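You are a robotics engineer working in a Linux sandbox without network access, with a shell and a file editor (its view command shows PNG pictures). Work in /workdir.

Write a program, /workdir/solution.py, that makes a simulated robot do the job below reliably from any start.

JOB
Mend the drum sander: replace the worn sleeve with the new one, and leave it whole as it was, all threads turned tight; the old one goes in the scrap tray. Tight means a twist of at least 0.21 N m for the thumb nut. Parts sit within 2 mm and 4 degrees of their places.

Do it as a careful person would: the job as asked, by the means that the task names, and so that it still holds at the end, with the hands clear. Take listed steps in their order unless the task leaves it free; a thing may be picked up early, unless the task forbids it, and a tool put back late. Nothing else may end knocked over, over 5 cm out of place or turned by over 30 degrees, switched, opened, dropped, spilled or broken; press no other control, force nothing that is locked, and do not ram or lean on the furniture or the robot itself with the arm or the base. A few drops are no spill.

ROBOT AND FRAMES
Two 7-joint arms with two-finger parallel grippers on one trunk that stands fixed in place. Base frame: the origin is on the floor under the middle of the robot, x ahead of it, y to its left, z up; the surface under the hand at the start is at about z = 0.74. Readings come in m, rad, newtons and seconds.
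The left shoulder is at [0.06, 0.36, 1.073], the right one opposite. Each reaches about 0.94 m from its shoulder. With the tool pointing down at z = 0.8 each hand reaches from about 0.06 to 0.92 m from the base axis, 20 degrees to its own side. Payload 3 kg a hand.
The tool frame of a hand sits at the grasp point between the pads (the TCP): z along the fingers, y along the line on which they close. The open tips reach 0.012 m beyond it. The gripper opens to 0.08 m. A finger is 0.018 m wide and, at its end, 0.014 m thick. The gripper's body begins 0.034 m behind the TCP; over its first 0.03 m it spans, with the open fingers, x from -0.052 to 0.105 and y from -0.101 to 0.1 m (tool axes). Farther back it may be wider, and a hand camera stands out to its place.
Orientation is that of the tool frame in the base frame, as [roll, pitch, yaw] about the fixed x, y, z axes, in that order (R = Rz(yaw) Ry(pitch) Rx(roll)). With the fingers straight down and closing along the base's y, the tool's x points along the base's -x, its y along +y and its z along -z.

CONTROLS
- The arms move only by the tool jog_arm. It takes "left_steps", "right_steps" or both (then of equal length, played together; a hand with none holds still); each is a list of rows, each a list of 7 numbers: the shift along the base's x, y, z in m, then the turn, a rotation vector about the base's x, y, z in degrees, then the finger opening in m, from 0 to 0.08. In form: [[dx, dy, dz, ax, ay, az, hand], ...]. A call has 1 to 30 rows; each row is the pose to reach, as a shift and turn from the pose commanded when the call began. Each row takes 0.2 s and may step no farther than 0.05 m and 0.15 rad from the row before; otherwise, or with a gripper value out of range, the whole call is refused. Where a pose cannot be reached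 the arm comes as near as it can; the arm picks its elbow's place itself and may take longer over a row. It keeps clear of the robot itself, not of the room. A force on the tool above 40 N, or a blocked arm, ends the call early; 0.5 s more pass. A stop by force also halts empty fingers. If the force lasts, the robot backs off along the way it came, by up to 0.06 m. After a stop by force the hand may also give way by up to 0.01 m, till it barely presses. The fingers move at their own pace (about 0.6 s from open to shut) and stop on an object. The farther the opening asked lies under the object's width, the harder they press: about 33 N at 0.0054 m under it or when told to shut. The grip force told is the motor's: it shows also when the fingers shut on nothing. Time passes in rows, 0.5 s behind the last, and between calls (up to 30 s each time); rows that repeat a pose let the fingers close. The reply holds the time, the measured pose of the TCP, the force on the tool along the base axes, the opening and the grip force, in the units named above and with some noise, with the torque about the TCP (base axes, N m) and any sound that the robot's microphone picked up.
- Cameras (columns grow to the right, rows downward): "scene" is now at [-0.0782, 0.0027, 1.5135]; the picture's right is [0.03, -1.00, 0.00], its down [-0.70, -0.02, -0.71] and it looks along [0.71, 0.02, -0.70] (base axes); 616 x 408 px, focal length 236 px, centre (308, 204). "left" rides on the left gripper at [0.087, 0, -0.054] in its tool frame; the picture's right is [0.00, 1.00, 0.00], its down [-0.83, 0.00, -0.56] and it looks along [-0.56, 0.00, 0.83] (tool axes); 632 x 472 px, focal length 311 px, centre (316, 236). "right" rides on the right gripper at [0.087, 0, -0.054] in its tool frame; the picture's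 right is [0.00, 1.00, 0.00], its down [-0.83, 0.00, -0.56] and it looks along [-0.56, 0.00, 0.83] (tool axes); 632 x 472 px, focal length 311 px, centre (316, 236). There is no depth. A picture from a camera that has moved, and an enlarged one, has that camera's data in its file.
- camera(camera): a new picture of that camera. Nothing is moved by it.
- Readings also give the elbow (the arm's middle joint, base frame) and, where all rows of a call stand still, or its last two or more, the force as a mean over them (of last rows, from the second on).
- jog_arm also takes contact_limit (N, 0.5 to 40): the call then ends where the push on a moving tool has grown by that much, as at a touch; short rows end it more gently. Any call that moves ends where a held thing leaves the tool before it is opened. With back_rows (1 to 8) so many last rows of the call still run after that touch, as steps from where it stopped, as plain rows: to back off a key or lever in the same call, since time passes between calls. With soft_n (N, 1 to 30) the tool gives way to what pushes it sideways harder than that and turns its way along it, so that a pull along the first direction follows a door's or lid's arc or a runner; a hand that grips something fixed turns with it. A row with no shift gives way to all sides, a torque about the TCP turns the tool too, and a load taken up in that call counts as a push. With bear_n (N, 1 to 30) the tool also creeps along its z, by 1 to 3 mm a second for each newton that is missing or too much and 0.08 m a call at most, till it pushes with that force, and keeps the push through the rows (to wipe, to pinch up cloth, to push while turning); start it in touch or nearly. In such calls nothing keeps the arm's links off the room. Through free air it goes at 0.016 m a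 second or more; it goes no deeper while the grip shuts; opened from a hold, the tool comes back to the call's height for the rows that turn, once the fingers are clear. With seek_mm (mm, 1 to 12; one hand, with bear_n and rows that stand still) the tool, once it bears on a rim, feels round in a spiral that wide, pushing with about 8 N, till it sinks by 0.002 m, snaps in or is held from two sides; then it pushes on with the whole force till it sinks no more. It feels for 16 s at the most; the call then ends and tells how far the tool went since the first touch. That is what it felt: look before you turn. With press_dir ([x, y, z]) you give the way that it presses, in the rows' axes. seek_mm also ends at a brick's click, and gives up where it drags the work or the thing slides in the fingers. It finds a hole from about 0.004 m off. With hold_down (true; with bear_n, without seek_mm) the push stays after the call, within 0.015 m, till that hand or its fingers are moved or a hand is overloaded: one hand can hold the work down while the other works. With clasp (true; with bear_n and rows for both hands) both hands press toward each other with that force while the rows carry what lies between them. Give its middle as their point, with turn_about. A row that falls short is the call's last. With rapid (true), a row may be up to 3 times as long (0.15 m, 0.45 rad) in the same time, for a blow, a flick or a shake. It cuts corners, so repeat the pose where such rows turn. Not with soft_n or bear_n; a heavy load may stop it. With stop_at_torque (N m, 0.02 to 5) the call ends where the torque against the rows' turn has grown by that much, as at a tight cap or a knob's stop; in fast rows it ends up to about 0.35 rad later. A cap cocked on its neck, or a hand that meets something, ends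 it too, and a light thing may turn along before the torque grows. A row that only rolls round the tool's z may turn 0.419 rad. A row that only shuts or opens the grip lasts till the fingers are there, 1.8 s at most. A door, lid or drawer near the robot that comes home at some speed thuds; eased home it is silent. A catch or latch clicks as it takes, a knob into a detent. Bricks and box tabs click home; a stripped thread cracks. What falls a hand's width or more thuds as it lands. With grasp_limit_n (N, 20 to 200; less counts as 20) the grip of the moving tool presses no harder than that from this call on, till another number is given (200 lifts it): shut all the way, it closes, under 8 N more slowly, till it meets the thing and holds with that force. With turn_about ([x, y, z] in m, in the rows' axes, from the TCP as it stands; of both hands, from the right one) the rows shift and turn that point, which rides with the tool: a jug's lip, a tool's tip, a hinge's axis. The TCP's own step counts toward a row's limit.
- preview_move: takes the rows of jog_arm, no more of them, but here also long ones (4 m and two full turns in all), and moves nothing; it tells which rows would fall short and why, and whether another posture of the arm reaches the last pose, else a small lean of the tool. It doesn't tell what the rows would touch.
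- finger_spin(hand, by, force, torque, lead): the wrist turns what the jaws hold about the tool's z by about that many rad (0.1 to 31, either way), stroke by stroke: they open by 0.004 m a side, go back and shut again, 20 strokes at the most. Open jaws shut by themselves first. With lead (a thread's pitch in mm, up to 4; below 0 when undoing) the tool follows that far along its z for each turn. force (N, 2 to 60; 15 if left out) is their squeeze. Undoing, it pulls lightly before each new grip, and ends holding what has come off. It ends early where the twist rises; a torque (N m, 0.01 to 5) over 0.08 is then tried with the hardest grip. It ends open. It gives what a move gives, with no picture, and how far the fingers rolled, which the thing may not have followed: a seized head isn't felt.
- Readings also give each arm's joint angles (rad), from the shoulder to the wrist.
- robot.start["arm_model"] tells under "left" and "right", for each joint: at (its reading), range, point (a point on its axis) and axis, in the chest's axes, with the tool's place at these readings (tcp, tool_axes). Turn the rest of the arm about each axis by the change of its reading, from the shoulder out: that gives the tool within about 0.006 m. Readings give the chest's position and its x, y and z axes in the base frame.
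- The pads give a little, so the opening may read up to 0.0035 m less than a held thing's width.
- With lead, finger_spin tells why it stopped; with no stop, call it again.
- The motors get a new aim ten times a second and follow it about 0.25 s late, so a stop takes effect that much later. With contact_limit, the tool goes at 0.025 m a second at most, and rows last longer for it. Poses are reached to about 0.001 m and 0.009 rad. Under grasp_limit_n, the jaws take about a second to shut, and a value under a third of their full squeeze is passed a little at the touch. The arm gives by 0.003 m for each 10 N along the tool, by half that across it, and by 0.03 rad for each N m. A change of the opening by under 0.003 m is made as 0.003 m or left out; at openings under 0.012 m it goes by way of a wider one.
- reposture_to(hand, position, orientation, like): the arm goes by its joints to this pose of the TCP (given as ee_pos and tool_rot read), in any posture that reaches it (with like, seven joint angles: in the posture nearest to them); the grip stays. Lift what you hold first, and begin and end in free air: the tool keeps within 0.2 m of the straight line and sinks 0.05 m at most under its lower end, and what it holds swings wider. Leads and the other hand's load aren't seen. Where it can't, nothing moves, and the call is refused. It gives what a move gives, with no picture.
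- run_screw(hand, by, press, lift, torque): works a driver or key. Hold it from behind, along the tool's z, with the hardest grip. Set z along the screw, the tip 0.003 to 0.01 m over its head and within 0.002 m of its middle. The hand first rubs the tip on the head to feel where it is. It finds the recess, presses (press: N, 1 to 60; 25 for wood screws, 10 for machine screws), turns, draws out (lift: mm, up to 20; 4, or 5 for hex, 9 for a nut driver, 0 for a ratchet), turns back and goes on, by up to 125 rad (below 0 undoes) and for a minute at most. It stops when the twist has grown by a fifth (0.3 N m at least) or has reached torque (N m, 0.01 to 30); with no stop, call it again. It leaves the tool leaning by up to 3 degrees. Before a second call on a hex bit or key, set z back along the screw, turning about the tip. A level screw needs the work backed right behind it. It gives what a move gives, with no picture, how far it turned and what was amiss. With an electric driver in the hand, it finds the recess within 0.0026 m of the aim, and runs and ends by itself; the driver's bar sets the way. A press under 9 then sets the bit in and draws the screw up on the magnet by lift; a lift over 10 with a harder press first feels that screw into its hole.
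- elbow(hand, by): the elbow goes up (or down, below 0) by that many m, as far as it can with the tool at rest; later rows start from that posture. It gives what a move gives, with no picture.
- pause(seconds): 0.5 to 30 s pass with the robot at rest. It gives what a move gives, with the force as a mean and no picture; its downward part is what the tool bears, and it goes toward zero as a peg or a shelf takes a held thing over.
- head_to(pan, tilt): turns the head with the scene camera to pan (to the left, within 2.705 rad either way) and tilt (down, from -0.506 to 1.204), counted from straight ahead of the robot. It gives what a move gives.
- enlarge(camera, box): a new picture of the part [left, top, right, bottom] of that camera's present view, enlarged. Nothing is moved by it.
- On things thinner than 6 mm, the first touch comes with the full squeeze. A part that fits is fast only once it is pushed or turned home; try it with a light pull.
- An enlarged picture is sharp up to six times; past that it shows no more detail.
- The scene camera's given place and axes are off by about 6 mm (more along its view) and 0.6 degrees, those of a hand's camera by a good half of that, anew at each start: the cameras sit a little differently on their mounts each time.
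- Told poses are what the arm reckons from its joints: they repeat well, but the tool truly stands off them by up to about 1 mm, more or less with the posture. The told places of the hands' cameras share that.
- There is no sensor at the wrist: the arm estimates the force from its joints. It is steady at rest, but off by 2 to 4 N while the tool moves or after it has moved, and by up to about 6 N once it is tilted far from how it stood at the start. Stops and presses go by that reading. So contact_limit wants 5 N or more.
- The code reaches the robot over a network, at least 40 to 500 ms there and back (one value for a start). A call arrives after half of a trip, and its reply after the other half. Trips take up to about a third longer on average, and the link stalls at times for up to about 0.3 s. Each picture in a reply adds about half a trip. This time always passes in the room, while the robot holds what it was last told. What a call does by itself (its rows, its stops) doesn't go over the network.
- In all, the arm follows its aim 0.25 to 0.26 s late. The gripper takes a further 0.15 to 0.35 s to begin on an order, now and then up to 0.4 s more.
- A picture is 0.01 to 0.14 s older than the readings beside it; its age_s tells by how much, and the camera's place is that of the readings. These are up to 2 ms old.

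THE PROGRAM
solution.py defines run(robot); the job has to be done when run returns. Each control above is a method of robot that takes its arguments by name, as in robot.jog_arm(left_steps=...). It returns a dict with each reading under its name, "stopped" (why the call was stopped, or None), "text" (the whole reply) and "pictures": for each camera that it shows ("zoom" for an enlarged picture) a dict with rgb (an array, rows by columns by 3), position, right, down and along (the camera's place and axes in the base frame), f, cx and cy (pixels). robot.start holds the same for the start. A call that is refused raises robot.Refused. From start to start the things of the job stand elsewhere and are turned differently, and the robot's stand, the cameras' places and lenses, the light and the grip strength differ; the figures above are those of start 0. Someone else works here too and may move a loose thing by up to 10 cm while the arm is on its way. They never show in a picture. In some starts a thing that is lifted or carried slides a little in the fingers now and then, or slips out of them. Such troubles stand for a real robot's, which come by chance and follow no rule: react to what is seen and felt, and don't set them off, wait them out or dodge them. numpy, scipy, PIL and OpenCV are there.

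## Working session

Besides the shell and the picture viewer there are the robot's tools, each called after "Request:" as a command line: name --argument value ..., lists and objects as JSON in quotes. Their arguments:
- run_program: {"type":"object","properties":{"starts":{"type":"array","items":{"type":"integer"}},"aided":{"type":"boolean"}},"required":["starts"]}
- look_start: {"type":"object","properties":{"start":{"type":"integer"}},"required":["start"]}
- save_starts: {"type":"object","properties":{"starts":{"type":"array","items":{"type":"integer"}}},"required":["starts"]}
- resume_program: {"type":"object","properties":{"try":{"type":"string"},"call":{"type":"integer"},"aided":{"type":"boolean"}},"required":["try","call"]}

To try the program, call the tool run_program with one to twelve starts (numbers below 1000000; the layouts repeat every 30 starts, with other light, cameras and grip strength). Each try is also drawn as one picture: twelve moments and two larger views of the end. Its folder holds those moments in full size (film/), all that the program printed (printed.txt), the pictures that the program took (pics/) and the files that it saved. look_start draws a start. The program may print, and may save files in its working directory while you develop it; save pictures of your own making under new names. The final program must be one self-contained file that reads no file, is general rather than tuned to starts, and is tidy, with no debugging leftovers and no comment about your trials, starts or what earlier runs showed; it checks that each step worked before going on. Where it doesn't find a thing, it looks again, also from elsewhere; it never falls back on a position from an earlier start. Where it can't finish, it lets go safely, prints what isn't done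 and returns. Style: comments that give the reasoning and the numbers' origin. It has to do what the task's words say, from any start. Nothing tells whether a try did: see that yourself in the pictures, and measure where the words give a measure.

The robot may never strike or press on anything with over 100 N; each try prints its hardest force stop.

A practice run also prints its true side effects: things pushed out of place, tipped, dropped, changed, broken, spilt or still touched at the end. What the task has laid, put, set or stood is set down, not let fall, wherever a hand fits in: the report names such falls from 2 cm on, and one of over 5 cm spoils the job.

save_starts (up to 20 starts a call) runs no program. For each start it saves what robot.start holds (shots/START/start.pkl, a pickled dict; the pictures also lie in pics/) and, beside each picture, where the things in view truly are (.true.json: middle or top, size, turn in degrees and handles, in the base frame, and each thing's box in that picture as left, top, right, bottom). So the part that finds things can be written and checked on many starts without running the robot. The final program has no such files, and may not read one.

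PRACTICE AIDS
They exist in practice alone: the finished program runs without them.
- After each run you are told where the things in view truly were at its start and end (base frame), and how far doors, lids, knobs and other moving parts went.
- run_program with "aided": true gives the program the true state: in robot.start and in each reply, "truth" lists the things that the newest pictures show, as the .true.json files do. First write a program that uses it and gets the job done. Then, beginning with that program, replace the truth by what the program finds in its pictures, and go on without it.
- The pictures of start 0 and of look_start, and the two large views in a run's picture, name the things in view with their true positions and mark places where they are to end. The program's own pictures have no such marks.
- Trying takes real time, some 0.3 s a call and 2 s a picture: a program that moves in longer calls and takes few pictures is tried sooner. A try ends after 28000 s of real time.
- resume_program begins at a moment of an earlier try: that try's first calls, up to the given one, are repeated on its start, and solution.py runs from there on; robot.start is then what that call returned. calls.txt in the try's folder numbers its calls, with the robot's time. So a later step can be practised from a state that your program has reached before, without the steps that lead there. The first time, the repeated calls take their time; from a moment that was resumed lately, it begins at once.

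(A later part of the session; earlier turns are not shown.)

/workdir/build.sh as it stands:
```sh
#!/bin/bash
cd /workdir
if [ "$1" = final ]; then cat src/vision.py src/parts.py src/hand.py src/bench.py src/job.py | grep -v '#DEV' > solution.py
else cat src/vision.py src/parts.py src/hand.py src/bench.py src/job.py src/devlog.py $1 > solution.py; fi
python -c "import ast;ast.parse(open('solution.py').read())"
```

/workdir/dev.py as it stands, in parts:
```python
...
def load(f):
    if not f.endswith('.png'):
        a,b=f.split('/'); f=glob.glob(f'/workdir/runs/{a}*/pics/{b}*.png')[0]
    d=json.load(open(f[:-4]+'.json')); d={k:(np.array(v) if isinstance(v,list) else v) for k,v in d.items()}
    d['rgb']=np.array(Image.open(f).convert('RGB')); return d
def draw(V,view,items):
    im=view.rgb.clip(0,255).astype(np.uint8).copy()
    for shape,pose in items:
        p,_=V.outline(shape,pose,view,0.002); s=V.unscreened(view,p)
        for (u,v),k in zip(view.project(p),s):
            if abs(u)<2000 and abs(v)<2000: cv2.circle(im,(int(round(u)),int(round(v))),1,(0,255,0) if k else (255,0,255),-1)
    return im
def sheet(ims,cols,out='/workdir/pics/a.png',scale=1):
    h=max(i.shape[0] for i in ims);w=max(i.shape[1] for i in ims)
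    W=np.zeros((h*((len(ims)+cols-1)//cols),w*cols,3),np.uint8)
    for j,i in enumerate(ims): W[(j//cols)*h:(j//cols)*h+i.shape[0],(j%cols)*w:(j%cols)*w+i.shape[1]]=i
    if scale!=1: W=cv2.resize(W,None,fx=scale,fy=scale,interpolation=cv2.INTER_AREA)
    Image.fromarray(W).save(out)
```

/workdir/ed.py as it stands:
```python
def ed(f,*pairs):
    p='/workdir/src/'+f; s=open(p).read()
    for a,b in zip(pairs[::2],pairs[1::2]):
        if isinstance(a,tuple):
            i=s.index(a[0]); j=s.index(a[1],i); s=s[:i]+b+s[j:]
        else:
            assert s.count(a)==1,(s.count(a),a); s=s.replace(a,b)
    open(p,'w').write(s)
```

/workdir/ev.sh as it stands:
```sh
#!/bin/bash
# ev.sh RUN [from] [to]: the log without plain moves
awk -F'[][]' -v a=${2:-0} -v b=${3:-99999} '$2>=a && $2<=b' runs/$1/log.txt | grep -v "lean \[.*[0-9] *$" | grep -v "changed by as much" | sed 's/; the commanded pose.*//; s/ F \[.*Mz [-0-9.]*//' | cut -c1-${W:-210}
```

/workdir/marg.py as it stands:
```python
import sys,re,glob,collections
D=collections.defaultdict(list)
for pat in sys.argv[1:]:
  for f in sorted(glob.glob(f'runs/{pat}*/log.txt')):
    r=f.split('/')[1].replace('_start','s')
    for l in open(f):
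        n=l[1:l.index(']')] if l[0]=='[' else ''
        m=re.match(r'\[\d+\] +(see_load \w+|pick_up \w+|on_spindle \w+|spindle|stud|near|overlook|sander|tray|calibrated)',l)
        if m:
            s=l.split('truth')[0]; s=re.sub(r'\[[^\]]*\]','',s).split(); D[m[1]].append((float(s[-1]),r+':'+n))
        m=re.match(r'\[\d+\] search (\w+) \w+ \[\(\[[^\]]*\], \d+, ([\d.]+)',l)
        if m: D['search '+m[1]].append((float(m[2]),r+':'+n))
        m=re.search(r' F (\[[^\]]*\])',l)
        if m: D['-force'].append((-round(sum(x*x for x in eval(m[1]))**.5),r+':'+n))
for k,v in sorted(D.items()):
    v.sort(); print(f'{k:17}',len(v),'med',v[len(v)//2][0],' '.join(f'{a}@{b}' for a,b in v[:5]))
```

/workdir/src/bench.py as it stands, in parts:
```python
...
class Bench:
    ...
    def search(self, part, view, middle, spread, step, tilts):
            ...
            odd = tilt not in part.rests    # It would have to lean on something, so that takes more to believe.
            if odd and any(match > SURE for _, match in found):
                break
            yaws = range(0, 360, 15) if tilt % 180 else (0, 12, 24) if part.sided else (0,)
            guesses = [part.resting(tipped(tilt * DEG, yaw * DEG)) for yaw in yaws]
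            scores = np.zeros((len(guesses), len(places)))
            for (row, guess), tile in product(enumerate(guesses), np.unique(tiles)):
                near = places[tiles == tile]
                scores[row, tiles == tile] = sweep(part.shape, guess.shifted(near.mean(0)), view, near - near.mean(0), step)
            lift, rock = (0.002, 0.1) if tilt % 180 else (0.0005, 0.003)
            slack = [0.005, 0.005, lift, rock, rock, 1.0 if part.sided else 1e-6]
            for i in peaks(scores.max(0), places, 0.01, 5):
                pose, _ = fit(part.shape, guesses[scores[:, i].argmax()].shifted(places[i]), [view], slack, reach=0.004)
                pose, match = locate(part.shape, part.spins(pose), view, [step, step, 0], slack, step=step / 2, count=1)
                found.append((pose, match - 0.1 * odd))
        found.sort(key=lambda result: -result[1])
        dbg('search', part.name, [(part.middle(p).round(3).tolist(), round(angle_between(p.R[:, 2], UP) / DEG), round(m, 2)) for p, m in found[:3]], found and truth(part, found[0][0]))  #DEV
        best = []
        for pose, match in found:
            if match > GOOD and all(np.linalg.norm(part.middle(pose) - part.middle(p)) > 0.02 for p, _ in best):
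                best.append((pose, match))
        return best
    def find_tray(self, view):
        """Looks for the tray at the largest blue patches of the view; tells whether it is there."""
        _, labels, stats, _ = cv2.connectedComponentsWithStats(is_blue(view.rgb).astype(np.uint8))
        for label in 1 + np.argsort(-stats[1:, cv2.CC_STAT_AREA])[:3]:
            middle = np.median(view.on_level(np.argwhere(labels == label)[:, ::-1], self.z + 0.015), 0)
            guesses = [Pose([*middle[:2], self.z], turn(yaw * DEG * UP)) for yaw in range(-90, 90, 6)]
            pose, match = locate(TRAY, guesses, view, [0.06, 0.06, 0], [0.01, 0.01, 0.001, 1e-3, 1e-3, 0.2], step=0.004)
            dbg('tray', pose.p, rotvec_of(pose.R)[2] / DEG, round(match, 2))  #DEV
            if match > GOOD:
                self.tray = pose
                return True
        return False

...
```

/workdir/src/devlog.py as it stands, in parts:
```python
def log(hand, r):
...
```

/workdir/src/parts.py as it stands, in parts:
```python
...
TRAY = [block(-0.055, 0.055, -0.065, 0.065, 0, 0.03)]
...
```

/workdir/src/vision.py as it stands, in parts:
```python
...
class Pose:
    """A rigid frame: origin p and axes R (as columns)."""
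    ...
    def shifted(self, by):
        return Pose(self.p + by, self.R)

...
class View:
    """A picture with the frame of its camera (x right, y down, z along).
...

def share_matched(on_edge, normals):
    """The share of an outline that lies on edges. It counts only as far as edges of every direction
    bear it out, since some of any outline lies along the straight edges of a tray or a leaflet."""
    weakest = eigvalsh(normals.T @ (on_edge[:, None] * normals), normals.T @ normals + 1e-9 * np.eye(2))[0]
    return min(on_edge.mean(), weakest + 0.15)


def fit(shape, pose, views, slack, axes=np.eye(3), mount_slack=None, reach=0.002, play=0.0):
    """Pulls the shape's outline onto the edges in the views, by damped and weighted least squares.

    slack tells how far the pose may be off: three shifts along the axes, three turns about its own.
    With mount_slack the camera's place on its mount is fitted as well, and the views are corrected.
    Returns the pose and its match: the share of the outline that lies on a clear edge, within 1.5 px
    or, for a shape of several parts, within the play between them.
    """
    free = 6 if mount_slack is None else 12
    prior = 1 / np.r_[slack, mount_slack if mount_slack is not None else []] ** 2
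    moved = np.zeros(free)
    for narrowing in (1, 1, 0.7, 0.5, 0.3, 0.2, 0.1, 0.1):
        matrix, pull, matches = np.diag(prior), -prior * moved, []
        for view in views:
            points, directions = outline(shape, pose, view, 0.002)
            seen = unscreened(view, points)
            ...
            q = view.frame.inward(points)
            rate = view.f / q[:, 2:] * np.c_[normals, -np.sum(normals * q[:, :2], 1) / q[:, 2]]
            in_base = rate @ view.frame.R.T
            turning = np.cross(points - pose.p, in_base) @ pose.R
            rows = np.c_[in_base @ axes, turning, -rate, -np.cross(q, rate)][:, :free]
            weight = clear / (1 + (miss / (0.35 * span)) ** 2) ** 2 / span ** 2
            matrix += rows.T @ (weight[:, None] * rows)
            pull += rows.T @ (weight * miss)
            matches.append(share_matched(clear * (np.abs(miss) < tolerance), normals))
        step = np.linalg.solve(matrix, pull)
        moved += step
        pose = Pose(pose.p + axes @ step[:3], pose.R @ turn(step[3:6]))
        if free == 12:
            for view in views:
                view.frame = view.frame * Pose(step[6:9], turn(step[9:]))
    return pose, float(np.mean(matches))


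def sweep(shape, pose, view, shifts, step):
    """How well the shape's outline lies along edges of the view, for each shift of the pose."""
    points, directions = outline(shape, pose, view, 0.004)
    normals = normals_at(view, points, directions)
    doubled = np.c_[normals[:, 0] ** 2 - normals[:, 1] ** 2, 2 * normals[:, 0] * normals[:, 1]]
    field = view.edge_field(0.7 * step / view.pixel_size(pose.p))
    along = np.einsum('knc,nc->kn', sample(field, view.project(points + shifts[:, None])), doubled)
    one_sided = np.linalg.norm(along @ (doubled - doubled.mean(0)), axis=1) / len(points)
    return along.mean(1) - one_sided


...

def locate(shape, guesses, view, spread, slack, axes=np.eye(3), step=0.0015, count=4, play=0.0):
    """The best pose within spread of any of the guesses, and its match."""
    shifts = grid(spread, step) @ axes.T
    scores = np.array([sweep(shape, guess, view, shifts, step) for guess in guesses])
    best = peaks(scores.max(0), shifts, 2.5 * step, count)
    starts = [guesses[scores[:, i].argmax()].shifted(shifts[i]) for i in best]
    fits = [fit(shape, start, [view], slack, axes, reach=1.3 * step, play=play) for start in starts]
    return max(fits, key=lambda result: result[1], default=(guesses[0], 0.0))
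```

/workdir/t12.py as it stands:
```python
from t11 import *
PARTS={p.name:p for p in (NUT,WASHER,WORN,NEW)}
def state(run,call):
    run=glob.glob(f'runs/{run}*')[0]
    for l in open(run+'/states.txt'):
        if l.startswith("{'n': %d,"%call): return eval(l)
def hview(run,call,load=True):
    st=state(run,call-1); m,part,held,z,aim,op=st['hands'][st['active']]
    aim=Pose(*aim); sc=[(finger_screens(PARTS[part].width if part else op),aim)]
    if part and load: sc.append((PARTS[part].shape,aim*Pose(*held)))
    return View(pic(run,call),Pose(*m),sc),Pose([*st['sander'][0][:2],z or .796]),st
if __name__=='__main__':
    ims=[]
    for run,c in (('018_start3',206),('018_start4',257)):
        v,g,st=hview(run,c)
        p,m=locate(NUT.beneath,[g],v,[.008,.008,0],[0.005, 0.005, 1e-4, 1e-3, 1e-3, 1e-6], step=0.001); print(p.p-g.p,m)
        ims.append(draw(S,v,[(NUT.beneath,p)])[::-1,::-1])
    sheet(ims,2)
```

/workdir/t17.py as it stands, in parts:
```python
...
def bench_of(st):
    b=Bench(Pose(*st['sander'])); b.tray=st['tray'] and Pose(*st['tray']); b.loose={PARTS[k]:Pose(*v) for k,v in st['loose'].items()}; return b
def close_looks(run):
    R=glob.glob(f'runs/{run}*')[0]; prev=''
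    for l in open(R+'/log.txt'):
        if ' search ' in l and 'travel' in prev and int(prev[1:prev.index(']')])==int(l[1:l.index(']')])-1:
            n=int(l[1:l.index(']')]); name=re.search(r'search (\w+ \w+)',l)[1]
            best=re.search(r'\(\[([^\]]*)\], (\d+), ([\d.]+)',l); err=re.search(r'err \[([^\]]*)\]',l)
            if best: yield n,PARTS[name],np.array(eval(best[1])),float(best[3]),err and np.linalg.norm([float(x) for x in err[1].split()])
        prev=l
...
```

```bash
cd /workdir && python - <<'E'
from ed import ed
ed('vision.py',
("def share_matched","def fit("),'''def weakest_share(on_edge, normals):
    """The share of an outline that lies on edges, counted in the direction in which it is least."""
    return eigvalsh(normals.T @ (on_edge[:, None] * normals), normals.T @ normals + 1e-9 * np.eye(2))[0]


''',
"reach=0.002, play=0.0):","reach=0.002, play=0.0, all_round=False):",
"""within the play between them.
""","""within the play between them. Much of a small outline can lie
    along the straight edges of anything; with all_round, edges of every direction have to bear it out.
""",
"""            matches.append(share_matched(clear * (np.abs(miss) < tolerance), normals))
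""","""            on_edge = clear * (np.abs(miss) < tolerance)
            matches.append(min(on_edge.mean(), weakest_share(on_edge, normals) + 0.15 if all_round else 1))
""",
"def sweep(shape, pose, view, shifts, step):","def sweep(shape, pose, view, shifts, step, all_round=False):",
"along.mean(1) - one_sided","along.mean(1) - all_round * one_sided",
"count=4, play=0.0):","count=4, **how):","reach=1.3 * step, play=play)","reach=1.3 * step, **how)")
ed('bench.py',
"""                scores[row, tiles == tile] = sweep(part.shape, guess.shifted(near.mean(0)), view, near - near.mean(0), step)
""","""                scores[row, tiles == tile] = sweep(part.shape, guess.shifted(near.mean(0)), view, near - near.mean(0),
                                                   step, all_round=True)
""",
"""slack, step=step / 2, count=1)""","""slack,
                                     step=step / 2, count=1, all_round=True)""")
E
./build.sh; python - <<'E'
from t17 import *
S.dbg=print
ims=[]
for r,c in (('029_start6',41),('029_start6',142),('029_start3',129)):
    st=state(r,c-1); b=bench_of(st); p=pic(r,c)
    v=View(p,Pose(*st['scene_mount'])) if p['position'][2]>1.3 else hview(r,c)[0]
    S.GOOD=.3; b.find_tray(v); ims.append(draw(S,v,[(TRAY,b.tray)]))
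sheet(ims,3)
E
```

```text
tray [0.6215 0.2105 0.7403] 0.5516994164931369 0.63
tray [0.6202 0.2245 0.7401] 0.21301972224450363 0.57
tray [0.6706 0.2147 0.7391] 0.17413311098149675 0.87
```

View /workdir/pics/a.png

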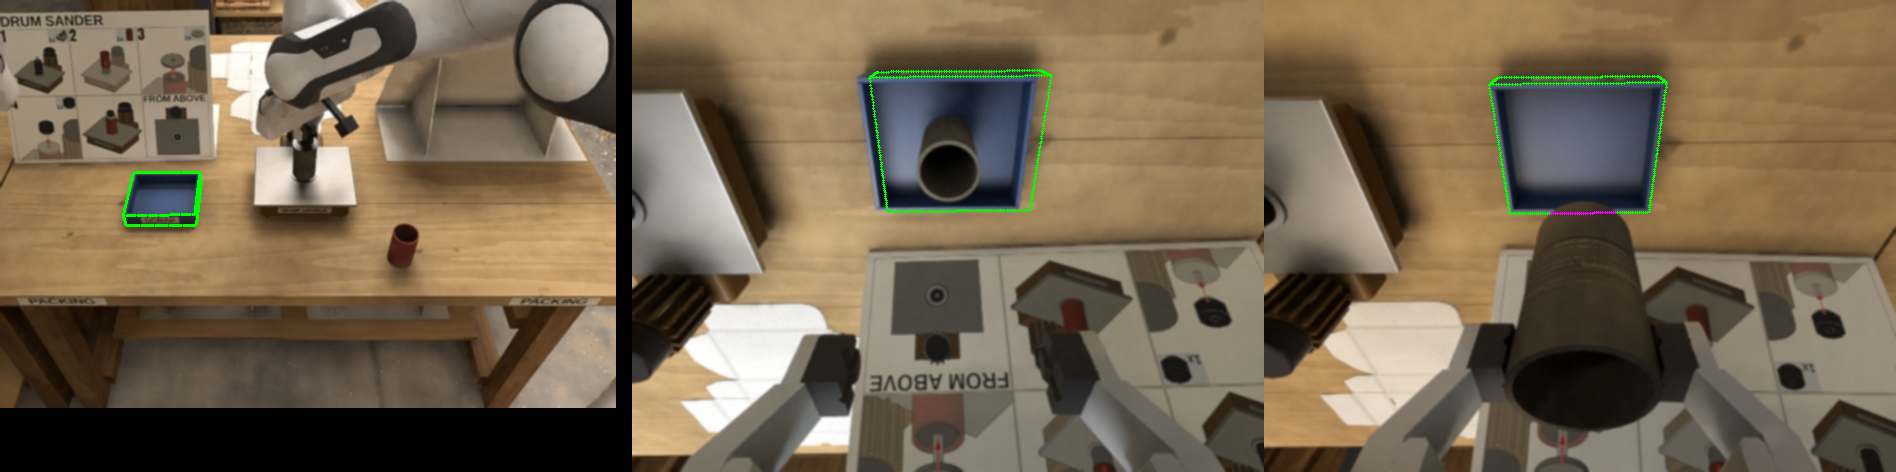

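```bash
cd /workdir && python - <<'E'
from ed import ed
ed('bench.py',
"""            pose, match = locate(TRAY, guesses, view, [0.06, 0.06, 0], [0.01, 0.01, 0.001, 1e-3, 1e-3, 0.2], step=0.004)
""","""            slack = [0.01, 0.01, 0.001, 1e-3, 1e-3, 0.2]
            pose, _ = locate(TRAY, guesses, view, [0.06, 0.06, 0], slack, step=0.004)
            # The walls' inner edges run close beside the outer ones; a finer search tells them apart.
            pose, match = locate(TRAY, [pose], view, [0.014, 0.014, 0], slack, step=0.002, count=8)
""")
E
./build.sh; cat > t18.py <<'E'
from t17 import *
out=[]
S.dbg=lambda *a: out.append(a)
for R in sorted(sum((glob.glob(f'runs/{a}*') for a in sys.argv[1:]),[])):
    r=R[5:]; res=[]
    for c in sorted({int(l[1:l.index(']')]) for l in open(R+'/log.txt') if '] tray' in l}):
        st=state(r,c-1); b=bench_of(st)
        try: p=pic(r,c)
        except IndexError: continue
        v=View(p,Pose(*st['scene_mount'])) if p['position'][2]>1.3 else hview(r,c)[0]
        out.clear(); b.find_tray(v); a=out[0]
        res.append(f"{'s' if p['position'][2]>1.3 else 'h'}{a[3]}({1000*np.linalg.norm((a[1]-b.sander.p-[-.03,.27,0])[:2]):.0f})")
    print(r,*res)
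E
python t18.py 029 018
```

```text
018_start0 s0.95(1) s0.96(1) h0.9(0) h0.95(0)
018_start1 s0.96(4)
018_start2 s0.97(3) s0.94(3) h0.88(0) h0.93(0)
018_start3 s0.96(7) s0.96(7) h0.87(2) h0.81(2)
018_start4 s0.96(0) s0.96(1) h0.83(1) h0.83(1)
018_start5 s0.95(4) s0.91(4) h0.81(4) h0.83(3)
029_start1 s0.96(2)
029_start10 s0.96(2) s0.96(2) s0.97(2) s0.97(2) h0.86(0) h0.9(0)
029_start11 s0.88(4) s0.9(4) s0.89(4) s0.86(3) h0.87(0) h0.95(0)
029_start3 s0.97(7) s0.97(5) s0.97(6) s0.97(7) h0.88(2) h0.83(3)
029_start6 s0.69(8) s0.68(8) s0.68(8) s0.7(8) h0.87(0) h0.81(0)
029_start9 s0.7(7) s0.72(6) s0.71(6) s0.7(11) h0.9(1) h0.91(1)
```

Request:
run_program --starts '[12,13,14,15,16,17,18,19,20,22,23,24]' --aided true

```text
start 12: the program ran to its end; ended at 891 s after 252 calls; force stops 0; side effects: none; picture: runs/030_start12/film.png
truly, at the start (base frame, m): new sleeve middle [0.56, -0.088, 0.775], turned 134.0 degrees; clamp washer middle [0.7, -0.005, 0.868], turned -90.0 degrees; thumb nut middle [0.7, -0.005, 0.881], turned -90.0 degrees; worn sleeve middle [0.7, -0.005, 0.831], turned -90.0 degrees; scrap tray top [0.67, 0.265, 0.744], turned -90.0 degrees; scrap tray middle [0.67, 0.265, 0.755], turned -90.0 degrees; sander leaflet middle [0.847, 0.395, 0.873], turned -91.0 degrees; mailer leaflet middle [0.883, -0.395, 0.873], turned 90.0 degrees; drum sander middle [0.727, -0.005, 0.813], turned -90.0 degrees
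truly, at the end (base frame, m): new sleeve middle [0.699, -0.005, 0.831], turned 144.0 degrees; clamp washer middle [0.7, -0.005, 0.868], turned -97.0 degrees; thumb nut middle [0.7, -0.005, 0.881], turned 168.0 degrees; worn sleeve middle [0.671, 0.265, 0.779], turned -45.0 degrees; scrap tray top [0.67, 0.265, 0.744], turned -90.0 degrees; scrap tray middle [0.67, 0.265, 0.755], turned -90.0 degrees
truly, parts that move: white mailer tuck flap turns from 90 (shut) to 0 (open) degrees: -0 at the start, -0 to -0 on the way, -0 at the end; white mailer lid turns from 90 (shut) to 0 (open) degrees: -0 at the start, -0 to -0 on the way, -0 at the end; white mailer left lid wing turns from 90 (shut) to 0 (open) degrees: 0 at the start, 0 to 0 on the way, 0 at the end; white mailer right lid wing turns from 90 (shut) to 0 (open) degrees: 0 at the start, 0 to 0 on the way, 0 at the end; white mailer back wall turns from 90 (shut) to 0 (open) degrees: -0 at the start, -0 to -0 on the way, -0 at the end; white mailer left back ear turns from 90 (shut) to 0 (open) degrees: 0 at the start, 0 to 0 on the way, 0 at the end; white mailer right back ear turns from 90 (shut) to 0 (open) degrees: 0 at the start, 0 to 0 on the way, 0 at the end
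Done: the new sleeve is on, the thumb nut is tight, and the worn sleeve is in the scrap tray.

start 13: the program ran to its end; ended at 781 s after 247 calls; force stops 0; side effects: none; picture: runs/030_start13/film.png
truly, at the start (base frame, m): new sleeve middle [0.641, -0.239, 0.775], turned 168.0 degrees; clamp washer middle [0.7, -0.055, 0.868], turned -90.0 degrees; thumb nut middle [0.7, -0.055, 0.881], turned -90.0 degrees; worn sleeve middle [0.7, -0.055, 0.831], turned -90.0 degrees; scrap tray top [0.67, 0.215, 0.744], turned -90.0 degrees; scrap tray middle [0.67, 0.215, 0.755], turned -90.0 degrees; drum sander middle [0.727, -0.055, 0.813], turned -90.0 degrees
truly, at the end (base frame, m): new sleeve middle [0.7, -0.055, 0.831], turned 169.0 degrees; clamp washer middle [0.7, -0.054, 0.868], turned -113.0 degrees; thumb nut middle [0.7, -0.055, 0.881], turned -133.0 degrees; worn sleeve middle [0.67, 0.215, 0.779], turned -45.0 degrees; scrap tray top [0.67, 0.215, 0.744], turned -90.0 degrees; scrap tray middle [0.67, 0.215, 0.755], turned -90.0 degrees
truly, parts that move: white mailer tuck flap turns from 90 (shut) to 0 (open) degrees: -0 at the start, -0 to -0 on the way, -0 at the end; white mailer lid turns from 90 (shut) to 0 (open) degrees: -0 at the start, -0 to -0 on the way, -0 at the end; white mailer left lid wing turns from 90 (shut) to 0 (open) degrees: 0 at the start, 0 to 0 on the way, 0 at the end; white mailer right lid wing turns from 90 (shut) to 0 (open) degrees: 0 at the start, 0 to 0 on the way, 0 at the end; white mailer back wall turns from 90 (shut) to 0 (open) degrees: -0 at the start, -0 to -0 on the way, -0 at the end; white mailer left back ear turns from 90 (shut) to 0 (open) degrees: 0 at the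 start, 0 to 0 on the way, 0 at the end; white mailer right back ear turns from 90 (shut) to 0 (open) degrees: 0 at the start, 0 to 0 on the way, 0 at the end
Done: the new sleeve is on, the thumb nut is tight, and the worn sleeve is in the scrap tray.

start 14: the program ran to its end; ended at 864 s after 255 calls; force stops 0; side effects: none; picture: runs/030_start14/film.png
truly, at the start (base frame, m): new sleeve middle [0.568, -0.266, 0.775], turned -27.0 degrees; clamp washer middle [0.7, -0.055, 0.868], turned -90.0 degrees; thumb nut middle [0.7, -0.055, 0.881], turned -90.0 degrees; worn sleeve middle [0.7, -0.055, 0.831], turned -90.0 degrees; scrap tray top [0.67, 0.215, 0.744], turned -90.0 degrees; scrap tray middle [0.67, 0.215, 0.755], turned -90.0 degrees; sander leaflet middle [0.889, 0.326, 0.873], turned -79.0 degrees; drum sander middle [0.727, -0.055, 0.813], turned -90.0 degrees
truly, at the end (base frame, m): new sleeve middle [0.7, -0.055, 0.831], turned -28.0 degrees; clamp washer middle [0.699, -0.054, 0.868], turned -87.0 degrees; thumb nut middle [0.699, -0.055, 0.881], turned 161.0 degrees; worn sleeve middle [0.67, 0.214, 0.779], turned -60.0 degrees; scrap tray top [0.67, 0.215, 0.744], turned -90.0 degrees; scrap tray middle [0.67, 0.215, 0.755], turned -90.0 degrees
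truly, parts that move: white mailer tuck flap turns from 90 (shut) to 0 (open) degrees: -0 at the start, -0 to -0 on the way, -0 at the end; white mailer lid turns from 90 (shut) to 0 (open) degrees: -0 at the start, -0 to -0 on the way, -0 at the end; white mailer left lid wing turns from 90 (shut) to 0 (open) degrees: 0 at the start, 0 to 0 on the way, 0 at the end; white mailer right lid wing turns from 90 (shut) to 0 (open) degrees: 0 at the start, 0 to 0 on the way, 0 at the end; white mailer back wall turns from 90 (shut) to 0 (open) degrees: -0 at the start, -0 to -0 on the way, -0 at the end; white mailer left back ear turns from 90 (shut) to 0 (open) degrees: 0 at the start, 0 to 0 on the way, 0 at the end; white mailer right back ear turns from 90 (shut) to 0 (open) degrees: 0 at the start, 0 to 0 on the way, 0 at the end
Done: the new sleeve is on, the thumb nut is tight, and the worn sleeve is in the scrap tray.

start 15: the program ran to its end; ended at 902 s after 251 calls; force stops 0; side effects: none; picture: runs/030_start15/film.png
truly, at the start (base frame, m): new sleeve middle [0.48, -0.157, 0.775], turned -105.0 degrees; clamp washer middle [0.65, -0.005, 0.868], turned -90.0 degrees; thumb nut middle [0.65, -0.005, 0.881], turned -90.0 degrees; worn sleeve middle [0.65, -0.005, 0.831], turned -90.0 degrees; scrap tray top [0.62, 0.265, 0.744], turned -90.0 degrees; scrap tray middle [0.62, 0.265, 0.755], turned -90.0 degrees; drum sander middle [0.677, -0.005, 0.813], turned -90.0 degrees
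truly, at the end (base frame, m): new sleeve middle [0.647, -0.005, 0.831], turned -112.0 degrees; clamp washer middle [0.648, -0.004, 0.868], turned -70.0 degrees; thumb nut middle [0.648, -0.004, 0.881], turned 152.0 degrees; worn sleeve middle [0.62, 0.265, 0.779], turned -60.0 degrees; scrap tray top [0.62, 0.265, 0.744], turned -90.0 degrees; scrap tray middle [0.62, 0.265, 0.755], turned -90.0 degrees
truly, parts that move: white mailer tuck flap turns from 90 (shut) to 0 (open) degrees: -0 at the start, -0 to -0 on the way, -0 at the end; white mailer lid turns from 90 (shut) to 0 (open) degrees: -0 at the start, -0 to -0 on the way, -0 at the end; white mailer left lid wing turns from 90 (shut) to 0 (open) degrees: 0 at the start, 0 to 0 on the way, 0 at the end; white mailer right lid wing turns from 90 (shut) to 0 (open) degrees: 0 at the start, 0 to 0 on the way, 0 at the end; white mailer back wall turns from 90 (shut) to 0 (open) degrees: -0 at the start, -0 to -0 on the way, -0 at the end; white mailer left back ear turns from 90 (shut) to 0 (open) degrees: 0 at the start, 0 to 0 on the way, 0 at the end; white mailer right back ear turns from 90 (shut) to 0 (open) degrees: 0 at the start, 0 to 0 on the way, 0 at the end
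Done: the new sleeve is on, the thumb nut is tight, and the worn sleeve is in the scrap tray.

start 16: the program ran to its end; ended at 823 s after 255 calls; force stops 0; side effects: none; picture: runs/030_start16/film.png
truly, at the start (base frame, m): new sleeve middle [0.629, -0.305, 0.775], turned -34.0 degrees; clamp washer middle [0.7, -0.055, 0.868], turned -90.0 degrees; thumb nut middle [0.7, -0.055, 0.881], turned -90.0 degrees; worn sleeve middle [0.7, -0.055, 0.831], turned -90.0 degrees; scrap tray top [0.67, 0.215, 0.744], turned -90.0 degrees; scrap tray middle [0.67, 0.215, 0.755], turned -90.0 degrees; drum sander middle [0.727, -0.055, 0.813], turned -90.0 degrees
truly, at the end (base frame, m): new sleeve middle [0.7, -0.055, 0.831], turned -36.0 degrees; clamp washer middle [0.7, -0.056, 0.868], turned -82.0 degrees; thumb nut middle [0.7, -0.055, 0.881], turned -136.0 degrees; worn sleeve middle [0.67, 0.215, 0.779], turned -60.0 degrees; scrap tray top [0.67, 0.215, 0.744], turned -90.0 degrees; scrap tray middle [0.67, 0.215, 0.755], turned -90.0 degrees
truly, parts that move: white mailer tuck flap turns from 90 (shut) to 0 (open) degrees: -0 at the start, -0 to -0 on the way, -0 at the end; white mailer lid turns from 90 (shut) to 0 (open) degrees: -0 at the start, -0 to -0 on the way, -0 at the end; white mailer left lid wing turns from 90 (shut) to 0 (open) degrees: 0 at the start, 0 to 0 on the way, 0 at the end; white mailer right lid wing turns from 90 (shut) to 0 (open) degrees: 0 at the start, 0 to 0 on the way, 0 at the end; white mailer back wall turns from 90 (shut) to 0 (open) degrees: -0 at the start, -0 to -0 on the way, -0 at the end; white mailer left back ear turns from 90 (shut) to 0 (open) degrees: 0 at the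 start, 0 to 0 on the way, 0 at the end; white mailer right back ear turns from 90 (shut) to 0 (open) degrees: 0 at the start, 0 to 0 on the way, 0 at the end
Done: the new sleeve is on, the thumb nut is tight, and the worn sleeve is in the scrap tray.

start 17: the program ran to its end; ended at 1030 s after 345 calls; force stops 0; side effects: none; picture: runs/030_start17/film.png
truly, at the start (base frame, m): new sleeve middle [0.622, -0.312, 0.775], turned 127.0 degrees; clamp washer middle [0.7, -0.055, 0.868], turned -90.0 degrees; thumb nut middle [0.7, -0.055, 0.881], turned -90.0 degrees; worn sleeve middle [0.7, -0.055, 0.831], turned -90.0 degrees; scrap tray top [0.67, 0.215, 0.744], turned -90.0 degrees; scrap tray middle [0.67, 0.215, 0.755], turned -90.0 degrees; sander leaflet middle [0.915, 0.335, 0.873], turned -95.0 degrees; drum sander middle [0.727, -0.055, 0.813], turned -90.0 degrees
truly, at the end (base frame, m): new sleeve middle [0.7, -0.055, 0.831], turned -141.0 degrees; clamp washer middle [0.7, -0.055, 0.868], turned -46.0 degrees; thumb nut middle [0.7, -0.055, 0.881], turned -23.0 degrees; worn sleeve middle [0.671, 0.216, 0.779], turned -60.0 degrees; scrap tray top [0.67, 0.215, 0.744], turned -90.0 degrees; scrap tray middle [0.67, 0.215, 0.755], turned -90.0 degrees
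truly, parts that move: white mailer tuck flap turns from 90 (shut) to 0 (open) degrees: -0 at the start, -0 to -0 on the way, -0 at the end; white mailer lid turns from 90 (shut) to 0 (open) degrees: -0 at the start, -0 to -0 on the way, -0 at the end; white mailer left lid wing turns from 90 (shut) to 0 (open) degrees: 0 at the start, 0 to 0 on the way, 0 at the end; white mailer right lid wing turns from 90 (shut) to 0 (open) degrees: 0 at the start, 0 to 0 on the way, 0 at the end; white mailer back wall turns from 90 (shut) to 0 (open) degrees: -0 at the start, -0 to -0 on the way, -0 at the end; white mailer left back ear turns from 90 (shut) to 0 (open) degrees: 0 at the start, 0 to 0 on the way, 0 at the end; white mailer right back ear turns from 90 (shut) to 0 (open) degrees: 0 at the start, 0 to 0 on the way, 0 at the end
Trouble: the new sleeve is no longer where it was
Trouble: the new sleeve has slid in the fingers
Trouble: the new sleeve has slid in the fingers
Done: the new sleeve is on, the thumb nut is tight, and the worn sleeve is in the scrap tray.

start 18: the program ran to its end; ended at 873 s after 260 calls; force stops 0; side effects: none; picture: runs/030_start18/film.png
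truly, at the start (base frame, m): new sleeve middle [0.527, -0.024, 0.775], turned 73.0 degrees; clamp washer middle [0.7, 0.045, 0.868], turned -90.0 degrees; thumb nut middle [0.7, 0.045, 0.881], turned -90.0 degrees; worn sleeve middle [0.7, 0.045, 0.831], turned -90.0 degrees; scrap tray top [0.67, 0.315, 0.744], turned -90.0 degrees; scrap tray middle [0.67, 0.315, 0.755], turned -90.0 degrees; drum sander middle [0.727, 0.045, 0.813], turned -90.0 degrees
truly, at the end (base frame, m): new sleeve middle [0.7, 0.045, 0.831], turned 65.0 degrees; clamp washer middle [0.7, 0.045, 0.868], turned -123.0 degrees; thumb nut middle [0.699, 0.045, 0.881], turned -84.0 degrees; worn sleeve middle [0.671, 0.315, 0.779], turned -60.0 degrees; scrap tray top [0.67, 0.315, 0.744], turned -90.0 degrees; scrap tray middle [0.67, 0.315, 0.755], turned -90.0 degrees
truly, parts that move: white mailer tuck flap turns from 90 (shut) to 0 (open) degrees: -0 at the start, -0 to -0 on the way, -0 at the end; white mailer lid turns from 90 (shut) to 0 (open) degrees: -0 at the start, -0 to -0 on the way, -0 at the end; white mailer left lid wing turns from 90 (shut) to 0 (open) degrees: 0 at the start, 0 to 0 on the way, 0 at the end; white mailer right lid wing turns from 90 (shut) to 0 (open) degrees: 0 at the start, 0 to 0 on the way, 0 at the end; white mailer back wall turns from 90 (shut) to 0 (open) degrees: -0 at the start, -0 to -0 on the way, -0 at the end; white mailer left back ear turns from 90 (shut) to 0 (open) degrees: 0 at the start, 0 to 0 on the way, 0 at the end; white mailer right back ear turns from 90 (shut) to 0 (open) degrees: 0 at the start, 0 to 0 on the way, 0 at the end
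Trouble: stopped in row 9 (left hand): the held thing left the tool; the commanded pose is now the measured one
Done: the new sleeve is on, the thumb nut is tight, and the worn sleeve is in the scrap tray.

start 19: the program ran to its end; ended at 772 s after 259 calls; force stops 0; side effects: none; picture: runs/030_start19/film.png
truly, at the start (base frame, m): new sleeve middle [0.673, -0.246, 0.775], turned 110.0 degrees; clamp washer middle [0.65, -0.055, 0.868], turned -90.0 degrees; thumb nut middle [0.65, -0.055, 0.881], turned -90.0 degrees; worn sleeve middle [0.65, -0.055, 0.831], turned -90.0 degrees; scrap tray top [0.62, 0.215, 0.744], turned -90.0 degrees; scrap tray middle [0.62, 0.215, 0.755], turned -90.0 degrees; drum sander middle [0.677, -0.055, 0.813], turned -90.0 degrees; sander leaflet middle [0.822, 0.341, 0.873], turned -93.0 degrees; white mailer tuck flap middle [0.847, -0.025, 0.741], turned to -0.0 degrees (shut 90.0, open 0.0)
truly, at the end (base frame, m): new sleeve middle [0.649, -0.054, 0.831], turned 157.0 degrees; clamp washer middle [0.649, -0.054, 0.868], turned -89.0 degrees; thumb nut middle [0.649, -0.055, 0.881], turned -167.0 degrees; worn sleeve middle [0.621, 0.215, 0.779], turned -45.0 degrees; scrap tray top [0.62, 0.215, 0.744], turned -90.0 degrees; scrap tray middle [0.62, 0.215, 0.755], turned -90.0 degrees
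truly, parts that move: white mailer tuck flap turns from 90 (shut) to 0 (open) degrees: -0 at the start, -0 to -0 on the way, -0 at the end; white mailer lid turns from 90 (shut) to 0 (open) degrees: -0 at the start, -0 to -0 on the way, -0 at the end; white mailer left lid wing turns from 90 (shut) to 0 (open) degrees: 0 at the start, 0 to 0 on the way, 0 at the end; white mailer right lid wing turns from 90 (shut) to 0 (open) degrees: 0 at the start, 0 to 0 on the way, 0 at the end; white mailer back wall turns from 90 (shut) to 0 (open) degrees: -0 at the start, -0 to -0 on the way, -0 at the end; white mailer left back ear turns from 90 (shut) to 0 (open) degrees: 0 at the start, 0 to 0 on the way, 0 at the end; white mailer right back ear turns from 90 (shut) to 0 (open) degrees: 0 at the start, 0 to 0 on the way, 0 at the end; white mailer left inner wall turns from 90 (shut) to 0 (open) degrees: 0 at the start, 0 to 0 on the way, 0 at the end
Done: the new sleeve is on, the thumb nut is tight, and the worn sleeve is in the scrap tray.

start 20: the program ran to its end; ended at 857 s after 254 calls; force stops 0; side effects: none; picture: runs/030_start20/film.png
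truly, at the start (base frame, m): new sleeve middle [0.663, -0.188, 0.775], turned -46.0 degrees; clamp washer middle [0.65, -0.005, 0.868], turned -90.0 degrees; thumb nut middle [0.65, -0.005, 0.881], turned -90.0 degrees; worn sleeve middle [0.65, -0.005, 0.831], turned -90.0 degrees; scrap tray top [0.62, 0.265, 0.744], turned -90.0 degrees; scrap tray middle [0.62, 0.265, 0.755], turned -90.0 degrees; sander leaflet middle [0.81, 0.391, 0.873], turned -93.0 degrees; drum sander middle [0.677, -0.005, 0.813], turned -90.0 degrees; mailer leaflet middle [0.833, -0.395, 0.873], turned 90.0 degrees
truly, at the end (base frame, m): new sleeve middle [0.649, -0.005, 0.831], turned -13.0 degrees; clamp washer middle [0.649, -0.005, 0.868], turned 179.0 degrees; thumb nut middle [0.648, -0.005, 0.881], turned 156.0 degrees; worn sleeve middle [0.621, 0.266, 0.779], turned -60.0 degrees; scrap tray top [0.62, 0.265, 0.744], turned -90.0 degrees; scrap tray middle [0.62, 0.265, 0.755], turned -90.0 degrees; sander leaflet middle [0.81, 0.391, 0.873], turned -93.0 degrees
truly, parts that move: white mailer tuck flap turns from 90 (shut) to 0 (open) degrees: -0 at the start, -0 to -0 on the way, -0 at the end; white mailer left lid wing turns from 90 (shut) to 0 (open) degrees: 0 at the start, 0 to 0 on the way, 0 at the end; white mailer lid turns from 90 (shut) to 0 (open) degrees: -0 at the start, -0 to -0 on the way, -0 at the end; white mailer right lid wing turns from 90 (shut) to 0 (open) degrees: 0 at the start, 0 to 0 on the way, 0 at the end; white mailer back wall turns from 90 (shut) to 0 (open) degrees: -0 at the start, -0 to -0 on the way, -0 at the end; white mailer left back ear turns from 90 (shut) to 0 (open) degrees: 0 at the start, 0 to 0 on the way,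 0 at the end; white mailer right back ear turns from 90 (shut) to 0 (open) degrees: 0 at the start, 0 to 0 on the way, 0 at the end; white mailer left inner wall turns from 90 (shut) to 0 (open) degrees: 0 at the start, 0 to 0 on the way, 0 at the end
Done: the new sleeve is on, the thumb nut is tight, and the worn sleeve is in the scrap tray.

start 22: the program ran to its end; ended at 920 s after 266 calls; force stops 0; side effects: none; picture: runs/030_start22/film.png
truly, at the start (base frame, m): new sleeve middle [0.492, -0.2, 0.775], turned 95.0 degrees; clamp washer middle [0.65, -0.105, 0.868], turned -90.0 degrees; thumb nut middle [0.65, -0.105, 0.881], turned -90.0 degrees; worn sleeve middle [0.65, -0.105, 0.831], turned -90.0 degrees; scrap tray top [0.62, 0.165, 0.744], turned -90.0 degrees; scrap tray middle [0.62, 0.165, 0.755], turned -90.0 degrees; sander leaflet middle [0.824, 0.294, 0.873], turned -89.0 degrees; drum sander middle [0.677, -0.105, 0.813], turned -90.0 degrees
truly, at the end (base frame, m): new sleeve middle [0.65, -0.105, 0.831], turned 101.0 degrees; clamp washer middle [0.65, -0.105, 0.868], turned -94.0 degrees; thumb nut middle [0.65, -0.105, 0.881], turned -163.0 degrees; worn sleeve middle [0.62, 0.166, 0.766], turned -90.0 degrees; scrap tray top [0.62, 0.165, 0.744], turned -90.0 degrees
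truly, parts that move: white mailer tuck flap turns from 90 (shut) to 0 (open) degrees: -0 at the start, -0 to -0 on the way, -0 at the end; white mailer lid turns from 90 (shut) to 0 (open) degrees: -0 at the start, -0 to -0 on the way, -0 at the end; white mailer left lid wing turns from 90 (shut) to 0 (open) degrees: 0 at the start, 0 to 0 on the way, 0 at the end; white mailer right lid wing turns from 90 (shut) to 0 (open) degrees: 0 at the start, 0 to 0 on the way, 0 at the end; white mailer back wall turns from 90 (shut) to 0 (open) degrees: -0 at the start, -0 to -0 on the way, -0 at the end; white mailer left back ear turns from 90 (shut) to 0 (open) degrees: 0 at the start, 0 to 0 on the way, 0 at the end; white mailer right back ear turns from 90 (shut) to 0 (open) degrees: 0 at the start, 0 to 0 on the way, 0 at the end
Trouble: stopped in row 12 (left hand): the held thing left the tool; the commanded pose is now the measured one
Trouble: stopped in row 4 (right hand): the held thing left the tool; the commanded pose is now the measured one
Done: the new sleeve is on, the thumb nut is tight, and the worn sleeve is in the scrap tray.

start 23: the program ran to its end; ended at 858 s after 269 calls; force stops 0; side effects: none; picture: runs/030_start23/film.png
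truly, at the start (base frame, m): new sleeve middle [0.556, -0.216, 0.775], turned 176.0 degrees; clamp washer middle [0.65, -0.055, 0.868], turned -90.0 degrees; thumb nut middle [0.65, -0.055, 0.881], turned -90.0 degrees; worn sleeve middle [0.65, -0.055, 0.831], turned -90.0 degrees; scrap tray top [0.62, 0.215, 0.744], turned -90.0 degrees; mailer leaflet middle [0.833, -0.445, 0.873], turned 90.0 degrees; scrap tray middle [0.62, 0.215, 0.755], turned -90.0 degrees; drum sander middle [0.677, -0.055, 0.813], turned -90.0 degrees; sander leaflet middle [0.811, 0.328, 0.873], turned -85.0 degrees
truly, at the end (base frame, m): new sleeve middle [0.65, -0.054, 0.831], turned 169.0 degrees; clamp washer middle [0.649, -0.055, 0.868], turned 99.0 degrees; thumb nut middle [0.65, -0.055, 0.881], turned 131.0 degrees; worn sleeve middle [0.62, 0.216, 0.779], turned -59.0 degrees; scrap tray top [0.62, 0.215, 0.744], turned -90.0 degrees; scrap tray middle [0.62, 0.215, 0.755], turned -90.0 degrees; sander leaflet middle [0.811, 0.328, 0.873], turned -85.0 degrees
truly, parts that move: white mailer tuck flap turns from 90 (shut) to 0 (open) degrees: -0 at the start, -0 to -0 on the way, -0 at the end; white mailer lid turns from 90 (shut) to 0 (open) degrees: -0 at the start, -0 to -0 on the way, -0 at the end; white mailer left lid wing turns from 90 (shut) to 0 (open) degrees: 0 at the start, 0 to 0 on the way, 0 at the end; white mailer right lid wing turns from 90 (shut) to 0 (open) degrees: 0 at the start, 0 to 0 on the way, 0 at the end; white mailer back wall turns from 90 (shut) to 0 (open) degrees: -0 at the start, -0 to -0 on the way, -0 at the end; white mailer left back ear turns from 90 (shut) to 0 (open) degrees: 0 at the start, 0 to 0 on the way, 0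 at the end; white mailer right back ear turns from 90 (shut) to 0 (open) degrees: 0 at the start, 0 to 0 on the way, 0 at the end
Trouble: stopped in row 4 (right hand): the held thing left the tool; the commanded pose is now the measured one
Trouble: stopped in row 9 (right hand): the held thing left the tool; the commanded pose is now the measured one
Done: the new sleeve is on, the thumb nut is tight, and the worn sleeve is in the scrap tray.

start 24: the program ran to its end; ended at 797 s after 252 calls; force stops 0; side effects: none; picture: runs/030_start24/film.png
truly, at the start (base frame, m): new sleeve middle [0.517, -0.229, 0.775], turned 123.0 degrees; clamp washer middle [0.65, -0.005, 0.868], turned -90.0 degrees; thumb nut middle [0.65, -0.005, 0.881], turned -90.0 degrees; worn sleeve middle [0.65, -0.005, 0.831], turned -90.0 degrees; scrap tray top [0.62, 0.265, 0.744], turned -90.0 degrees; scrap tray middle [0.62, 0.265, 0.755], turned -90.0 degrees; sander leaflet middle [0.84, 0.378, 0.873], turned -88.0 degrees; drum sander middle [0.677, -0.005, 0.813], turned -90.0 degrees
truly, at the end (base frame, m): new sleeve middle [0.65, -0.005, 0.831], turned 124.0 degrees; clamp washer middle [0.65, -0.005, 0.868], turned -97.0 degrees; thumb nut middle [0.65, -0.005, 0.881], turned -151.0 degrees; worn sleeve middle [0.621, 0.265, 0.779], turned -60.0 degrees; scrap tray top [0.62, 0.265, 0.744], turned -90.0 degrees; scrap tray middle [0.62, 0.265, 0.755], turned -90.0 degrees
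truly, parts that move: white mailer tuck flap turns from 90 (shut) to 0 (open) degrees: -0 at the start, -0 to -0 on the way, -0 at the end; white mailer lid turns from 90 (shut) to 0 (open) degrees: -0 at the start, -0 to -0 on the way, -0 at the end; white mailer left lid wing turns from 90 (shut) to 0 (open) degrees: 0 at the start, 0 to 0 on the way, 0 at the end; white mailer right lid wing turns from 90 (shut) to 0 (open) degrees: 0 at the start, 0 to 0 on the way, 0 at the end; white mailer back wall turns from 90 (shut) to 0 (open) degrees: -0 at the start, -0 to -0 on the way, -0 at the end; white mailer left back ear turns from 90 (shut) to 0 (open) degrees: 0 at the start, 0 to 0 on the way, 0 at the end; white mailer right back ear turns from 90 (shut) to 0 (open) degrees: 0 at the start, 0 to 0 on the way, 0 at the end
Done: the new sleeve is on, the thumb nut is tight, and the worn sleeve is in the scrap tray.
```

```bash
cd /workdir; python marg.py 030
```

```text
-force            2333 med -2 -7@030s12:193 -7@030s14:82 -6@030s17:224 -5@030s17:67 -5@030s18:76
calibrated        24 med 0.88 0.82@030s18:40 0.84@030s16:41 0.84@030s20:40 0.85@030s14:23 0.86@030s24:23
near              96 med 0.9 0.8@030s20:36 0.82@030s20:34 0.83@030s16:34 0.83@030s20:12 0.83@030s23:34
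on_spindle clamp  24 med 0.89 0.8@030s20:85 0.83@030s17:84 0.85@030s13:194 0.85@030s19:203 0.85@030s22:86
on_spindle new    12 med 0.99 0.96@030s20:167 0.97@030s13:165 0.97@030s23:170 0.98@030s12:164 0.98@030s19:167
on_spindle thumb  111 med 0.93 0.21@030s23:84 0.21@030s23:84 0.85@030s20:244 0.85@030s20:252 0.87@030s18:250
on_spindle worn   14 med 0.98 0.41@030s22:131 0.41@030s22:131 0.97@030s13:117 0.98@030s12:113 0.98@030s15:115
overlook          27 med 0.78 0.43@030s23:87 0.61@030s22:134 0.63@030s23:87 0.76@030s14:27 0.76@030s16:27
pick_up clamp     15 med 0.87 0.83@030s13:172 0.83@030s19:173 0.83@030s20:174 0.84@030s16:173 0.86@030s17:268
pick_up new       16 med 0.98 0.13@030s17:163 0.95@030s13:145 0.95@030s20:143 0.96@030s16:144 0.97@030s14:147
pick_up thumb     12 med 0.94 0.9@030s18:206 0.93@030s14:204 0.93@030s16:203 0.93@030s19:210 0.94@030s13:200
sander            12 med 0.88 0.75@030s19:8 0.82@030s18:8 0.83@030s12:8 0.83@030s24:8 0.88@030s13:8
search clamp      27 med 0.88 0.83@030s22:173 0.84@030s22:107 0.84@030s22:189 0.85@030s16:109 0.86@030s16:169
search new        56 med 0.97 0.37@030s17:166 0.76@030s16:42 0.76@030s16:98 0.78@030s16:70 0.84@030s18:41
search thumb      24 med 0.93 0.87@030s18:202 0.91@030s12:84 0.91@030s13:89 0.91@030s20:201 0.91@030s23:89
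search worn       14 med 0.97 0.74@030s22:136 0.79@030s22:139 0.91@030s22:137 0.94@030s15:138 0.95@030s20:133
see_load clamp    52 med 0.93 0.83@030s12:181 0.84@030s12:103 0.85@030s20:99 0.86@030s23:201 0.87@030s20:182
see_load new      36 med 0.95 0.38@030s17:216 0.38@030s17:225 0.5@030s17:226 0.51@030s17:149 0.54@030s17:186
see_load thumb    47 med 0.93 0.84@030s23:234 0.85@030s23:238 0.86@030s19:218 0.87@030s16:217 0.87@030s19:75
see_load worn     23 med 0.94 0.9@030s20:127 0.91@030s15:132 0.91@030s24:125 0.92@030s13:125 0.92@030s22:120
spindle           39 med 0.89 0.65@030s13:212 0.72@030s16:216 0.73@030s19:221 0.74@030s17:215 0.75@030s22:232
stud              25 med 0.81 0.31@030s19:184 0.35@030s19:195 0.53@030s19:221 0.64@030s18:217 0.65@030s20:217
tray              74 med 0.91 0.57@030s17:135 0.64@030s18:129 0.75@030s19:76 0.76@030s19:109 0.77@030s15:139
```

```bash
cd /workdir && grep -E "\] (spindle|  stud|on_spindle|inserted|STEP|calibrated)" runs/030_start15/log.txt | cut -c1-130; echo; W=170 ./ev.sh 030_start22 119 141 | sed 's/truth.*//' 
```

```text
[3] STEP find the sander
[23] calibrated left [ 0.6501 -0.0048  0.7966] 0.89 [ 0.0048 -0.0014 -0.0016] [0.0026 0.0024 0.0037]
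[40] calibrated right [ 0.6497 -0.0051  0.7959] 0.89 [ 0.0006  0.0021 -0.0065] [ 0.0015  0.0015 -0.0023]
[41] STEP take off the thumb nut
[43] on_spindle thumb nut [ 0.0001  0.0001 -0.0003] [0.0008 0.0069] 0.92
[52] on_spindle thumb nut [0.0002 0.0003 0.0024] [0.0048 0.0106] 0.92
[59] on_spindle thumb nut [0.0003 0.0003 0.0046] [0.0022 0.0016] 0.93
[68] on_spindle thumb nut [0.0001 0.0003 0.0073] [ 0.0013 -0.0042] 0.95
[84] STEP take off the washer
[87] on_spindle clamp washer [ 0.0002  0.0002 -0.0001] [0.0053 0.011 ] 0.91
[110] STEP put the worn sleeve in the scrap tray
[115] on_spindle worn sleeve [ 0.0007 -0.0001  0.0001] [0.0142 0.0285] 0.98
[139] STEP put on the new sleeve
[156] spindle [ 0.6498 -0.0049  0.7959] [0.0001 0.0002 0.    ] 0.92
[160] inserted new sleeve [-0.0002  0.0001 -0.0042]
[164] on_spindle new sleeve [-0.0007 -0.0003  0.0004] [ 0.0065 -0.0117] 0.99
[164] STEP put on the washer
[186] spindle [ 0.6491 -0.0052  0.7959] [-0.0007 -0.0003  0.    ] 0.87
[186]   stud [-0.0003 -0.0002  0.    ] 0.75
[193] inserted clamp washer [ 0.0008  0.0001 -0.0007]
[197] on_spindle clamp washer [ 0.0007  0.0002 -0.0001] [0.0031 0.0081] 0.92
[197] STEP screw the thumb nut tight
[214] spindle [ 0.65   -0.0051  0.7959] [0.0005 0.     0.    ] 0.79
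[214]   stud [0.0003 0.     0.    ] 0.78
[219] inserted thumb nut [-0.0004 -0.0002 -0.0007]
[223] on_spindle thumb nut [-0.0004  0.0003  0.0071] [-0.0056 -0.0163] 0.94
[228] on_spindle thumb nut [-0.0001  0.0002  0.0037] [-0.0124 -0.0001] 0.93
[233] on_spindle thumb nut [-0.0004  0.0001  0.0003] [-0.0029  0.0028] 0.93
[238] on_spindle thumb nut [-0.0017  0.0006 -0.0005] [-0.0067 -0.0043] 0.93
[243] on_spindle thumb nut [-0.0025  0.0005 -0.0006] [0.0044 0.0043] 0.92
[249] on_spindle thumb nut [-0.0022  0.0004 -0.0005] [0.0026 0.0048] 0.92
[249] STEP take the hands clear

[120] see_load worn sleeve [ 0.0004 -0.0003  0.0617] [-0.3011  0.2176] 0.92 
[123] 467 l follow<move<travel [0.5696, 0.164, 0.9669] lean [ 0.1 -0. ] yaw -15 gap 0.0336 0.1 ['heard: thud', 'stopped in row 12 (left hand): the held thing left the too
[123] TROUBLE stopped in row 12 (left hand): the held thing left the tool
[126] tray [0.6143 0.1647 0.7399] 0.9342434955937752 0.93
[131] on_spindle worn sleeve [-0.002  -0.0027 -0.0011] [0.0186 0.0166] 0.41
[131] on_spindle worn sleeve [-0.0022 -0.0026 -0.0018] [ 0.3249 -0.0435] 0.41
[134] overlook [ 0.6503 -0.1038  0.7962] [ 0.0014  0.0004 -0.0019] 0.61
[136] search worn sleeve [([0.592, 0.19, 0.767], 90, 0.74), ([0.594, 0.169, 0.773], 78, 0.51), ([0.592, 0.157, 0.765], 93, 0.48)] 
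[137] search worn sleeve [([0.617, 0.167, 0.767], 90, 0.91), ([0.579, -0.046, 0.814], 89, 0.75), ([0.631, 0.039, 0.762], 90, 0.75)] 
[139] search worn sleeve [([0.62, 0.165, 0.768], 90, 0.79), ([0.603, 0.121, 0.764], 93, 0.59), ([0.602, 0.165, 0.769], 89, 0.5)] 
[139] STEP put on the new sleeve
```

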